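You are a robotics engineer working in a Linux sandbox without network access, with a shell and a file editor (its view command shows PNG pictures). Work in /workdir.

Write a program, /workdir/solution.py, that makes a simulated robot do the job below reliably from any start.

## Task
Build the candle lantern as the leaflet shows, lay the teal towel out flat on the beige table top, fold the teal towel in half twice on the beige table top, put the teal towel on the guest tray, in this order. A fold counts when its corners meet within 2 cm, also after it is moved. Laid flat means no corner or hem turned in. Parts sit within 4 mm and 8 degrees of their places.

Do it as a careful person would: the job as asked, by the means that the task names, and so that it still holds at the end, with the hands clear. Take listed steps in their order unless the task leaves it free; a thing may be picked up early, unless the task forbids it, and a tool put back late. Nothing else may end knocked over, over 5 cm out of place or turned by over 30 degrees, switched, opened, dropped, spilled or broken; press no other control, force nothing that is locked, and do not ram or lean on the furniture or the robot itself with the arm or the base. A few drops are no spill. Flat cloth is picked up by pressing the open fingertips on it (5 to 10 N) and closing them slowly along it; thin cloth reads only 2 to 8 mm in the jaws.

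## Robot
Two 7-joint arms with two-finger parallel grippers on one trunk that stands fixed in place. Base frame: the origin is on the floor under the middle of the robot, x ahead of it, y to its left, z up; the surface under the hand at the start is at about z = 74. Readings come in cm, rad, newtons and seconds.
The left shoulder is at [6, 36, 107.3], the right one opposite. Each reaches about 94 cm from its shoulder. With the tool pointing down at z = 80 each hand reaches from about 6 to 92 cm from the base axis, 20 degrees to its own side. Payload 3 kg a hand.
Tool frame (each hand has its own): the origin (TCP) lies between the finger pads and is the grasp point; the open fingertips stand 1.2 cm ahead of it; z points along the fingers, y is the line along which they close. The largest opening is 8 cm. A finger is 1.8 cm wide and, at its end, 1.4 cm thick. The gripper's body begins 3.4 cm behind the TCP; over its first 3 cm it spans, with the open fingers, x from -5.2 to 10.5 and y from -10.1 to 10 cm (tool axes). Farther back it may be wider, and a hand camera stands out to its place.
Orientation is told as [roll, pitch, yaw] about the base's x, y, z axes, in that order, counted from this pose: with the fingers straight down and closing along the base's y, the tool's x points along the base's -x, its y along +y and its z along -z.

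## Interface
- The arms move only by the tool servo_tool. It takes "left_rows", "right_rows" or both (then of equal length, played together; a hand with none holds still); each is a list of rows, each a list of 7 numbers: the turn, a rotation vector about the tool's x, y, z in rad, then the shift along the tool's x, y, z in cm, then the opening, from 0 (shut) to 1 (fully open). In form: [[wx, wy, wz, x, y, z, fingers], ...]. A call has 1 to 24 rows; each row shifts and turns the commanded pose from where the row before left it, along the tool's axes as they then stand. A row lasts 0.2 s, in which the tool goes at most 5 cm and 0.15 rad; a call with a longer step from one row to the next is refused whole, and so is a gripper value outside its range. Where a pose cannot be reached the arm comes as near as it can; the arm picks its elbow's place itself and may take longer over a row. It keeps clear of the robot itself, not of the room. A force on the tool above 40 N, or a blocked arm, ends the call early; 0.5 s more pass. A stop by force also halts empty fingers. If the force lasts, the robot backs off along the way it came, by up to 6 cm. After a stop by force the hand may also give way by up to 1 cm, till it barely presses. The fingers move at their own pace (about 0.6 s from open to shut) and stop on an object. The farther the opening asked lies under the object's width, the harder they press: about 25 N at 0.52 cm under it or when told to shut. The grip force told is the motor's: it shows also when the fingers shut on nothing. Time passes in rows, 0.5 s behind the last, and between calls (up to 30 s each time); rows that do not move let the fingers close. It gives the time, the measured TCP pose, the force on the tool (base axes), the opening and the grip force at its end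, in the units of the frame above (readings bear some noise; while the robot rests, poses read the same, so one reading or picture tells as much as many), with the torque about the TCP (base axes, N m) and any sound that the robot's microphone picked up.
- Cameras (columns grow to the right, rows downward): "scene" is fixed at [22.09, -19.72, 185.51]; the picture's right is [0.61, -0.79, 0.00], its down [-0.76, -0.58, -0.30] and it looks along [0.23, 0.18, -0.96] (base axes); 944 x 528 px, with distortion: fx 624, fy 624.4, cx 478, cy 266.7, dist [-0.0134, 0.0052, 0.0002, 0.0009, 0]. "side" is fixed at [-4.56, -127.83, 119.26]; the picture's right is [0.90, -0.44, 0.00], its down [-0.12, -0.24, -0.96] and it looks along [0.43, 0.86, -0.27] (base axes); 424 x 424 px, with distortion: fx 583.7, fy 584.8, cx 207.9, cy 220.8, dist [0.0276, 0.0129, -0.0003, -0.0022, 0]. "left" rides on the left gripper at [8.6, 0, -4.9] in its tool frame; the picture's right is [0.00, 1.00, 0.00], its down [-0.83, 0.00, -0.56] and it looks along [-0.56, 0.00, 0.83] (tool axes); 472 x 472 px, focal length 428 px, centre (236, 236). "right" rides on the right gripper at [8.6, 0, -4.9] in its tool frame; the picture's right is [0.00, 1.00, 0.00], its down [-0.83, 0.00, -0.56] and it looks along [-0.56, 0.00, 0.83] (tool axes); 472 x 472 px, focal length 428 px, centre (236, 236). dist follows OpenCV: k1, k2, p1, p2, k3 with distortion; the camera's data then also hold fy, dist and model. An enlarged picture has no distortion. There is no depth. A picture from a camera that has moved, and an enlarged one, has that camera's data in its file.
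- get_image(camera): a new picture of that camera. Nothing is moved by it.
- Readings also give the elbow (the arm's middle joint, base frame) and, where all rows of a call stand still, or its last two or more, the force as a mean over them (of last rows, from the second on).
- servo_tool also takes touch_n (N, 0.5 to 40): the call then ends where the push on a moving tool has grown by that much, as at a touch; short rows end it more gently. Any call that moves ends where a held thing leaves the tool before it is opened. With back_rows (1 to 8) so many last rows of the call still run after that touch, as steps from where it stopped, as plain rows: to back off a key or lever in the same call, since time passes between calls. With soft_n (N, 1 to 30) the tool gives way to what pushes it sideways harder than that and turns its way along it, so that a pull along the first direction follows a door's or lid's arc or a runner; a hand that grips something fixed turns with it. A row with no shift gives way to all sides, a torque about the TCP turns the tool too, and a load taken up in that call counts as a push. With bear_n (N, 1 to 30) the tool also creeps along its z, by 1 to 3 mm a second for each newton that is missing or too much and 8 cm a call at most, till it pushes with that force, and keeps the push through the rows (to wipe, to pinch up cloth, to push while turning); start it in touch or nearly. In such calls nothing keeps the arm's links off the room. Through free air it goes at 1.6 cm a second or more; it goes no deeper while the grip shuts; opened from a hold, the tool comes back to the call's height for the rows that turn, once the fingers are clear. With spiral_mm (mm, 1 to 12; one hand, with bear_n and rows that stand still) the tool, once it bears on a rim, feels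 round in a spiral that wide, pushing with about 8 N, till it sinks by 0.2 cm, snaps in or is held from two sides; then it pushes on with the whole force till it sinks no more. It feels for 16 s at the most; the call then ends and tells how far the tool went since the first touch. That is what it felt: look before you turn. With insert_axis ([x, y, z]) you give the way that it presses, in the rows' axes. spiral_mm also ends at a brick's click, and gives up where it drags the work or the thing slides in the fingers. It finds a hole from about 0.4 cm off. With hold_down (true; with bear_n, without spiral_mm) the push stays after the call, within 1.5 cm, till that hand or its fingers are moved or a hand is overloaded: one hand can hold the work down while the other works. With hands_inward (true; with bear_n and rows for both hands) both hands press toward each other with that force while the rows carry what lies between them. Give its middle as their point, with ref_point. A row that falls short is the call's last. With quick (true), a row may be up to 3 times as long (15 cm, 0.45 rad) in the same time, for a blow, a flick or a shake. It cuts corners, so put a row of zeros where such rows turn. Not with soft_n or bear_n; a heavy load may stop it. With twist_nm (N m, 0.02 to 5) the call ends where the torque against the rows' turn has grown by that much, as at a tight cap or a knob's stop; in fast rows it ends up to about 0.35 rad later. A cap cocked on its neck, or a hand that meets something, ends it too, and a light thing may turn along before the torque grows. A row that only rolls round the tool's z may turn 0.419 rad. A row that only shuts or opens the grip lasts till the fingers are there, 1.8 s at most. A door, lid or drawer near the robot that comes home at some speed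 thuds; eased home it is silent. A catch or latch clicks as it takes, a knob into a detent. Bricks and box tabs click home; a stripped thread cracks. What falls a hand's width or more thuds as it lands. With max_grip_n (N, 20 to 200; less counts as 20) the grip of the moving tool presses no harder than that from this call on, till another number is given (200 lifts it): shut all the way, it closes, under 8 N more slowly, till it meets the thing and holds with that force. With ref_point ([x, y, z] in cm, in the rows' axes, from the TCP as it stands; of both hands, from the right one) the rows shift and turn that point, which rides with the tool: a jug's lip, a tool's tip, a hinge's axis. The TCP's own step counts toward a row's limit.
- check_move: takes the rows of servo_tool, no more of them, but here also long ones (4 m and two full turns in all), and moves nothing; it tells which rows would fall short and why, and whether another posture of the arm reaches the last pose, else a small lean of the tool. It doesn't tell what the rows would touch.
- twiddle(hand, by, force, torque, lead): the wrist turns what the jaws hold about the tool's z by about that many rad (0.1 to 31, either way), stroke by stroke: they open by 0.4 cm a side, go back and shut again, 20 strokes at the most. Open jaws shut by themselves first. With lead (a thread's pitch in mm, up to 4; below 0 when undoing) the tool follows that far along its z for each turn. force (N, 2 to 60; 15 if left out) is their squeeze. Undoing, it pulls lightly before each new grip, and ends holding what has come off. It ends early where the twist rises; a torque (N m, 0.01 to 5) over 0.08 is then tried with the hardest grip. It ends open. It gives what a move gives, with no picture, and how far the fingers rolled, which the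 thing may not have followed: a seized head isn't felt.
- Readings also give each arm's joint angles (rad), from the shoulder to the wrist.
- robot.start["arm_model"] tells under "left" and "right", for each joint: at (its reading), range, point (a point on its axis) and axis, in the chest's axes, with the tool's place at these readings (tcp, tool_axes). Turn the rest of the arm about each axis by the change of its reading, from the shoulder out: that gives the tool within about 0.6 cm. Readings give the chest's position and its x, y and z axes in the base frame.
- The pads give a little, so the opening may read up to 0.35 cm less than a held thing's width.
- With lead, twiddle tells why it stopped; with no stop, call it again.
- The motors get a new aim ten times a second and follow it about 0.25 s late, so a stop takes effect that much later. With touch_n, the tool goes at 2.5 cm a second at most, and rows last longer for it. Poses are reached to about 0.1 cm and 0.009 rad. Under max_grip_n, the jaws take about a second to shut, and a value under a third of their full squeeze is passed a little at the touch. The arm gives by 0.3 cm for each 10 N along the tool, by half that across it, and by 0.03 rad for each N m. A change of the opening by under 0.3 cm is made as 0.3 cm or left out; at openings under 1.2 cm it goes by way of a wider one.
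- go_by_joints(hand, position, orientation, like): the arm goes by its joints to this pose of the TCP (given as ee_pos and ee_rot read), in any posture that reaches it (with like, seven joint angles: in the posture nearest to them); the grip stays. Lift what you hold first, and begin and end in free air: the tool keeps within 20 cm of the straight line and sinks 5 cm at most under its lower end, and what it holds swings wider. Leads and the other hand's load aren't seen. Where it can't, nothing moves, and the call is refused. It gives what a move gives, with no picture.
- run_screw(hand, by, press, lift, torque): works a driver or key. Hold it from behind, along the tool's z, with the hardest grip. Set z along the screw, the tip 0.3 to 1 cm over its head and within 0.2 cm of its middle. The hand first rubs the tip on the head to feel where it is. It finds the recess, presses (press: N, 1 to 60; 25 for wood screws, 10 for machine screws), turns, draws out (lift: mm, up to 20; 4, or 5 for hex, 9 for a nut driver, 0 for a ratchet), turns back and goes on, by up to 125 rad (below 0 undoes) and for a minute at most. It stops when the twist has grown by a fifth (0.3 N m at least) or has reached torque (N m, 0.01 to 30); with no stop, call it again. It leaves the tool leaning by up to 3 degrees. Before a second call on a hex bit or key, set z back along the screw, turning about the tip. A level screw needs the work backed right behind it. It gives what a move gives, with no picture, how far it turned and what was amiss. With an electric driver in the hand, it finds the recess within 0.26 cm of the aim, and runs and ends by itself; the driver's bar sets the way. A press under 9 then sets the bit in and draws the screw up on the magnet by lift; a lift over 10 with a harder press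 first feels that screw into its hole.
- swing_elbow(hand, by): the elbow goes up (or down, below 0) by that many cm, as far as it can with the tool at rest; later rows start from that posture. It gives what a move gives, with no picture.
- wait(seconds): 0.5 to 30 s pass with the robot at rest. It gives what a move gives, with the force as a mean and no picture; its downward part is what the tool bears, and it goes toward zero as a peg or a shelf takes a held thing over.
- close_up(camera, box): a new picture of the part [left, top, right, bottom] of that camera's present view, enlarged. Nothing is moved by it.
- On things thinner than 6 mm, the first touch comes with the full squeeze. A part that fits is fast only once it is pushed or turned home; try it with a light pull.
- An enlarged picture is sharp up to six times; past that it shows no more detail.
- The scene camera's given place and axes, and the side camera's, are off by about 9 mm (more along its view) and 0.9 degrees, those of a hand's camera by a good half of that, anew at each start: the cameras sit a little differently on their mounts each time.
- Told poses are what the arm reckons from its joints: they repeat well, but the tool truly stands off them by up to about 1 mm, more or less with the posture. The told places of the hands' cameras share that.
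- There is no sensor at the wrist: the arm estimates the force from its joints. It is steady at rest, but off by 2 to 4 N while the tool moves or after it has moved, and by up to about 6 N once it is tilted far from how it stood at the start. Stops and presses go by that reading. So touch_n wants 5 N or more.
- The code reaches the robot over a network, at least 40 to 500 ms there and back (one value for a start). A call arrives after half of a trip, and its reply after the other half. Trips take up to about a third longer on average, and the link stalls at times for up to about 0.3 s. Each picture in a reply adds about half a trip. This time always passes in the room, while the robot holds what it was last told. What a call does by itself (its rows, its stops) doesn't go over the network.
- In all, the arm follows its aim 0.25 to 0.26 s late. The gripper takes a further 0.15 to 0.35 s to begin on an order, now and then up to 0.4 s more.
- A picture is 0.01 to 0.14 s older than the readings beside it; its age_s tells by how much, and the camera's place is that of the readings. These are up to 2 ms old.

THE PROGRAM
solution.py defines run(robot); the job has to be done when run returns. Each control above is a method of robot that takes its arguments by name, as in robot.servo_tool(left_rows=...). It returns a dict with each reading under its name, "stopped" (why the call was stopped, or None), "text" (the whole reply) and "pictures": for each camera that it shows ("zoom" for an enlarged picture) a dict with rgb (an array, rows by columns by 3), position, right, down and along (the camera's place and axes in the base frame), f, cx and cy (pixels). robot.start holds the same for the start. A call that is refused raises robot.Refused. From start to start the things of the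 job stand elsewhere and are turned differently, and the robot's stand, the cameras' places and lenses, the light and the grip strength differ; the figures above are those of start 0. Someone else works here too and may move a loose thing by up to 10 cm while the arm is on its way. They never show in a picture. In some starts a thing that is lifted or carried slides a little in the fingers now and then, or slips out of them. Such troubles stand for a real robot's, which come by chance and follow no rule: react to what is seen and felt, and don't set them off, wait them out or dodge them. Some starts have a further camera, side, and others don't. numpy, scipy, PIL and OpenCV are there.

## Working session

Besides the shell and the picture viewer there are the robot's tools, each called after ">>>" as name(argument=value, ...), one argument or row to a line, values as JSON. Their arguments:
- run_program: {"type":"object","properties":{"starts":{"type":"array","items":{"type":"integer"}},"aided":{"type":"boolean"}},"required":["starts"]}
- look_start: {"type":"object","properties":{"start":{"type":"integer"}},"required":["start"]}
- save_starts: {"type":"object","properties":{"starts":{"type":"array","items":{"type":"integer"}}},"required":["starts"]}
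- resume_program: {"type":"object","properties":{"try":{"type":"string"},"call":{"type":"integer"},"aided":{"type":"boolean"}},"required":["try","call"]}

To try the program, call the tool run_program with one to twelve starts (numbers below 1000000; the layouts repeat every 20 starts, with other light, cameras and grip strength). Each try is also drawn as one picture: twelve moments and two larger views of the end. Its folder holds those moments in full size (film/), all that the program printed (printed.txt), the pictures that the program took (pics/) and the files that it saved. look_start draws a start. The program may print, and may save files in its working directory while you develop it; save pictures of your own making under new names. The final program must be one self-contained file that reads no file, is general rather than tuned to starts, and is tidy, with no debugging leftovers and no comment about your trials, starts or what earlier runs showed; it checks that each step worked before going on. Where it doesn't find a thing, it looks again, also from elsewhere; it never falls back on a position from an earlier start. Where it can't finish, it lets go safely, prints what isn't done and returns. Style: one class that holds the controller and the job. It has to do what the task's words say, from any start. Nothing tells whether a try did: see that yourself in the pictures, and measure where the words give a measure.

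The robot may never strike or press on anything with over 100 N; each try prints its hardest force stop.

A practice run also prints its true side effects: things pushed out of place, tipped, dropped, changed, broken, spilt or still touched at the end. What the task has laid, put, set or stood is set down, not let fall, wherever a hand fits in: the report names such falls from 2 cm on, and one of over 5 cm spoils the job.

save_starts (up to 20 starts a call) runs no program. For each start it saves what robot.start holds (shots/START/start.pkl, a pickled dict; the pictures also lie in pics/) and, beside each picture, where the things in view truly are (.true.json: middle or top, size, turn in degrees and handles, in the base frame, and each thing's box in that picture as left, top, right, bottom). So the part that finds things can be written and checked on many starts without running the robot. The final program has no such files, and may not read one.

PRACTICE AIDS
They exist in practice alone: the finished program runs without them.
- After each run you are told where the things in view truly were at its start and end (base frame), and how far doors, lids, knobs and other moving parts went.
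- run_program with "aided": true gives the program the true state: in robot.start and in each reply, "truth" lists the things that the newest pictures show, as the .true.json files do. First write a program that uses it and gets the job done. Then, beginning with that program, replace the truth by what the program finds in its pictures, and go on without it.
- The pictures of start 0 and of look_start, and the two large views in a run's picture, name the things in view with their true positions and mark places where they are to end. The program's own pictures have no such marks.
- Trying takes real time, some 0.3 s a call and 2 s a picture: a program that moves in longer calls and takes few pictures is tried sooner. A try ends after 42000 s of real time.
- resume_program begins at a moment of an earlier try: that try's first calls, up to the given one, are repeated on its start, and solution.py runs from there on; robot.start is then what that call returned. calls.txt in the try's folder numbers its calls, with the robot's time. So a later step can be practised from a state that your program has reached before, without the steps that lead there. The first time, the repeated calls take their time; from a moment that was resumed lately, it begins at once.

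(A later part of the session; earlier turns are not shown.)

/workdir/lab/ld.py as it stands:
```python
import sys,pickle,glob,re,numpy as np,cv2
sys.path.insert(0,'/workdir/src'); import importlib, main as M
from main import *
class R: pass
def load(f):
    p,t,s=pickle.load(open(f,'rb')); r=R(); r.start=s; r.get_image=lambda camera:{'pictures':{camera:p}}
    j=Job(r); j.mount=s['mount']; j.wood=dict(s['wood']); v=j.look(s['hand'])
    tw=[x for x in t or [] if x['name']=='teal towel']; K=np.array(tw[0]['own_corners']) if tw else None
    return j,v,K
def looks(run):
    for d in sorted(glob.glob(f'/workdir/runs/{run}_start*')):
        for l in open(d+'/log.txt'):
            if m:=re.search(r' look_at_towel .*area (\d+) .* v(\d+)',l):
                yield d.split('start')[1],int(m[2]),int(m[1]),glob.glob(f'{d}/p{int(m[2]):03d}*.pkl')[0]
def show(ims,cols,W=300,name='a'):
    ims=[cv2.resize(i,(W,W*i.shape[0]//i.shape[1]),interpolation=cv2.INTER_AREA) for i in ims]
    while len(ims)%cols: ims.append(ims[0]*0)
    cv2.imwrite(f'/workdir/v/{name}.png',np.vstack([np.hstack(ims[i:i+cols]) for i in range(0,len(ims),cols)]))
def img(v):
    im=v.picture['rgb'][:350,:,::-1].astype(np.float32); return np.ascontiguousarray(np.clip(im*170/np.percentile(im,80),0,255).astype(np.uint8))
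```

View /workdir/v/a.png

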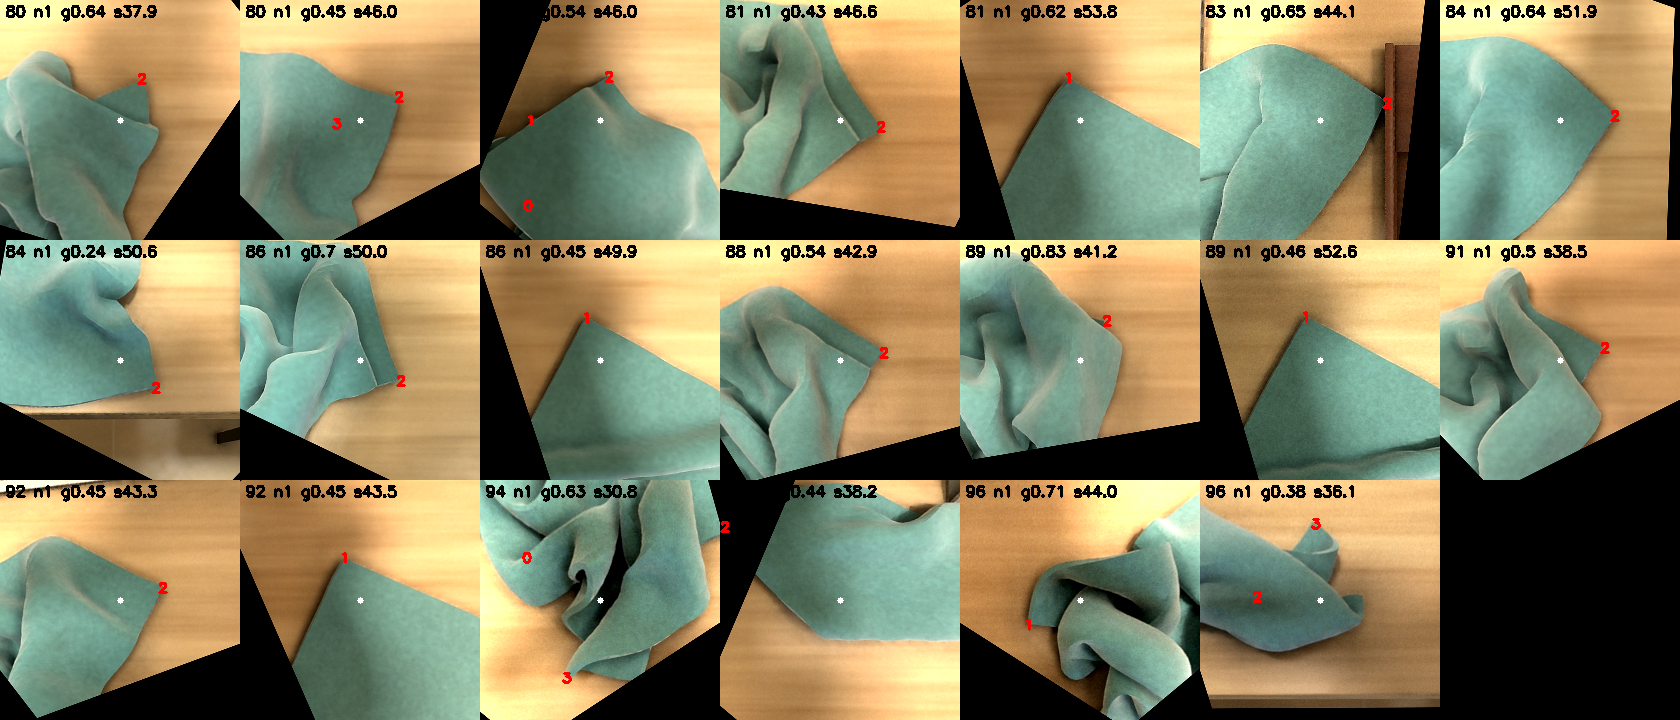

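```bash
cd /workdir/lab; python3 g1.py 042 later; grep -h " stretch " ../runs/042_start9[26]/log.txt ../runs/042_start8[19]/log.txt | cut -c1-150
```

```text
41
262s #157  stretch 34.6 -> 43.32  | L[57.4 23.9 107.9] g1.07 f[-1 -3 -1] R[57.5 -19.5 108.0] g0.36 f[-0 4 -1]
303s #175  stretch 31.4 -> 42.25  | L[57.6 23.4 107.9] g0.94 f[-0 -2 -0] R[57.5 -18.9 107.9] g0.72 f[1 3 -1]
349s #192  stretch 30.1 -> 45.97  | L[57.5 25.1 108.0] g0.72 f[1 -4 1] R[57.5 -20.9 108.1] g0.69 f[0 5 -2]
425s #224  stretch 31.7 -> 43.56  | L[57.5 24.0 107.9] g0.44 f[-2 -3 0] R[57.5 -19.6 108.1] g0.45 f[0 3 -0]
470s #240  stretch 31.3 -> 40.46  | L[57.6 22.5 108.0] g0.45 f[-0 -1 1] R[57.4 -17.9 108.0] g0.42 f[1 4 0]
513s #256  stretch 30.7 -> 43.29  | L[57.5 23.9 108.0] g0.44 f[-0 -3 0] R[57.5 -19.4 108.1] g0.75 f[-1 2 -1]
376s #220  stretch 32.7 -> 44.05  | L[56.5 24.0 108.0] g0.7 f[0 -3 1] R[56.5 -20.0 107.9] g0.38 f[-1 3 -0]
423s #237  stretch 37.2 -> 44.49  | L[56.4 24.2 107.9] g0.7 f[0 -2 -1] R[56.4 -20.2 107.9] g0.36 f[-0 4 -0]
463s #253  stretch 30.2 -> 35.31  | L[56.5 19.6 108.0] g0.63 f[1 -2 1] R[56.5 -15.7 108.0] g0.9 f[0 4 0]
503s #269  stretch 28.6 -> 38.47  | L[56.5 21.2 108.1] g0.84 f[-0 -2 -0] R[56.4 -17.3 107.9] g0.85 f[-1 3 0]
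588s #298  stretch 33.4 -> 36.14  | L[56.5 20.1 108.0] g0.78 f[-0 -2 1] R[56.5 -16.0 108.0] g0.36 f[-1 3 -0]
269s #152  stretch 31.0 -> 46.62  | L[53.1 23.2 108.0] g0.6 f[-0 -5 -1] R[53.1 -23.4 107.9] g0.44 f[1 4 -1]
307s #168  stretch 31.7 -> 42.22  | L[53.1 21.1 108.0] g0.47 f[1 -4 -0] R[53.2 -21.1 108.0] g0.81 f[2 4 -1]
354s #184  stretch 29.5 -> 42.82  | L[53.2 21.3 108.0] g0.6 f[-0 -4 -1] R[53.2 -21.5 108.0] g0.76 f[1 4 0]
432s #214  stretch 38.2 -> 53.87  | L[53.1 27.0 108.0] g0.48 f[-0 -5 -0] R[53.1 -26.9 108.0] g0.58 f[0 5 0]
470s #231  stretch 35.5 -> 37.25  | L[53.1 18.5 108.1] g0.35 f[-1 -4 -1] R[53.1 -18.7 108.0] g0.44 f[0 3 1]
358s #153  stretch 30.2 -> 41.28  | L[57.9 20.6 108.0] g0.48 f[-0 -3 -1] R[58.0 -20.7 108.0] g0.82 f[0 3 -0]
402s #169  stretch 30.8 -> 43.12  | L[57.9 21.6 108.1] g0.48 f[2 -2 2] R[57.9 -21.6 107.9] g0.78 f[0 2 -0]
452s #185  stretch 29.7 -> 45.17  | L[57.9 22.6 108.0] g0.63 f[2 -4 1] R[58.0 -22.6 108.0] g0.7 f[-1 4 -0]
539s #215  stretch 37.9 -> 52.60  | L[57.9 26.2 108.0] g0.46 f[0 -5 1] R[57.9 -26.4 108.0] g0.42 f[-0 3 -1]
610s #236  stretch 34.7 -> 38.33  | L[58.0 19.1 108.0] g0.54 f[0 -2 1] R[57.9 -19.2 108.0] g0.44 f[-0 3 0]
```

View /workdir/v/a.png

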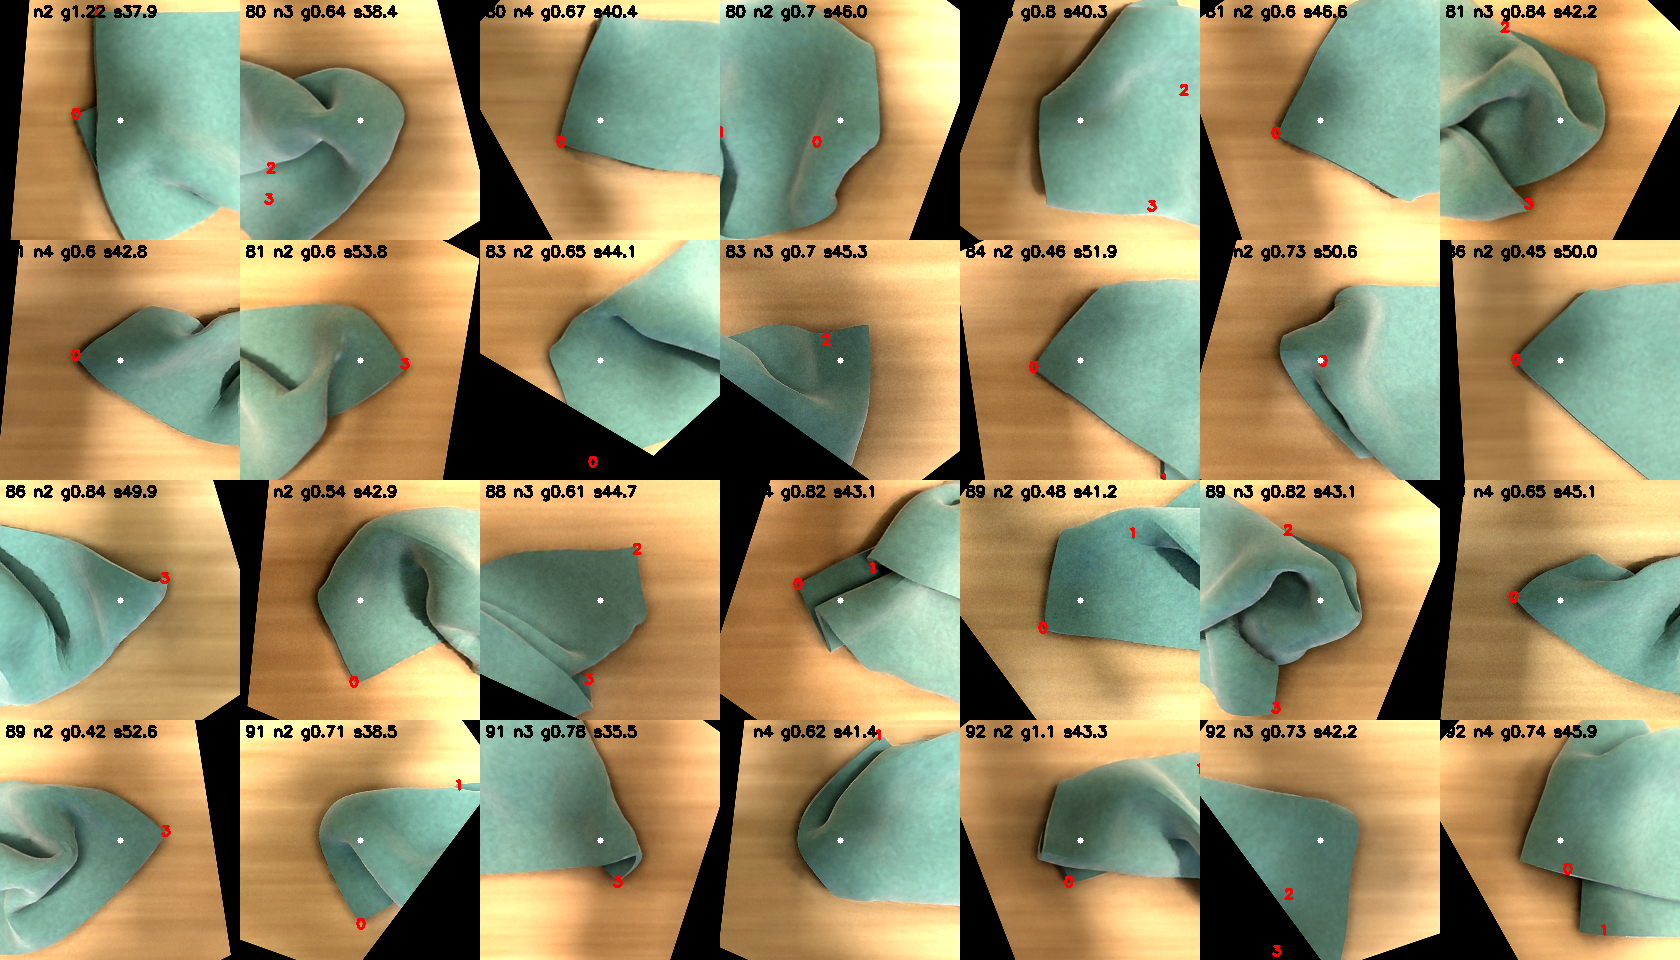

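```bash
cd /workdir; wc -l src/main.py dev/*.py; ls runs | tail -15
```

```text
  1140 src/main.py
    27 dev/b1.py
    72 dev/b2.py
    66 dev/base.py
   199 dev/cloth.py
    15 dev/e1.py
    65 dev/e10.py
    65 dev/e11.py
    68 dev/e12.py
    17 dev/e2.py
    33 dev/e3.py
    19 dev/e4.py
    33 dev/e5.py
    16 dev/e6.py
    58 dev/e7.py
    63 dev/e8.py
    53 dev/e9.py
     8 dev/fk.py
   103 dev/lant.py
     6 dev/runner.py
    90 dev/spy.py
     1 dev/stamp.py
     2 dev/x1.py
    29 dev/x10.py
    24 dev/x11.py
    55 dev/x12.py
    29 dev/x13.py
    45 dev/x14.py
    48 dev/x15.py
    27 dev/x16.py
    22 dev/x17.py
    11 dev/x2.py
    44 dev/x3.py
    21 dev/x4.py
    31 dev/x5.py
    63 dev/x6.py
    20 dev/x7.py
    24 dev/x8.py
    38 dev/x9.py
  2750 total
041_start74
041_start75
041_start78
042_start80
042_start81
042_start83
042_start84
042_start86
042_start88
042_start89
042_start91
042_start92
042_start94
042_start96
042_start99
```

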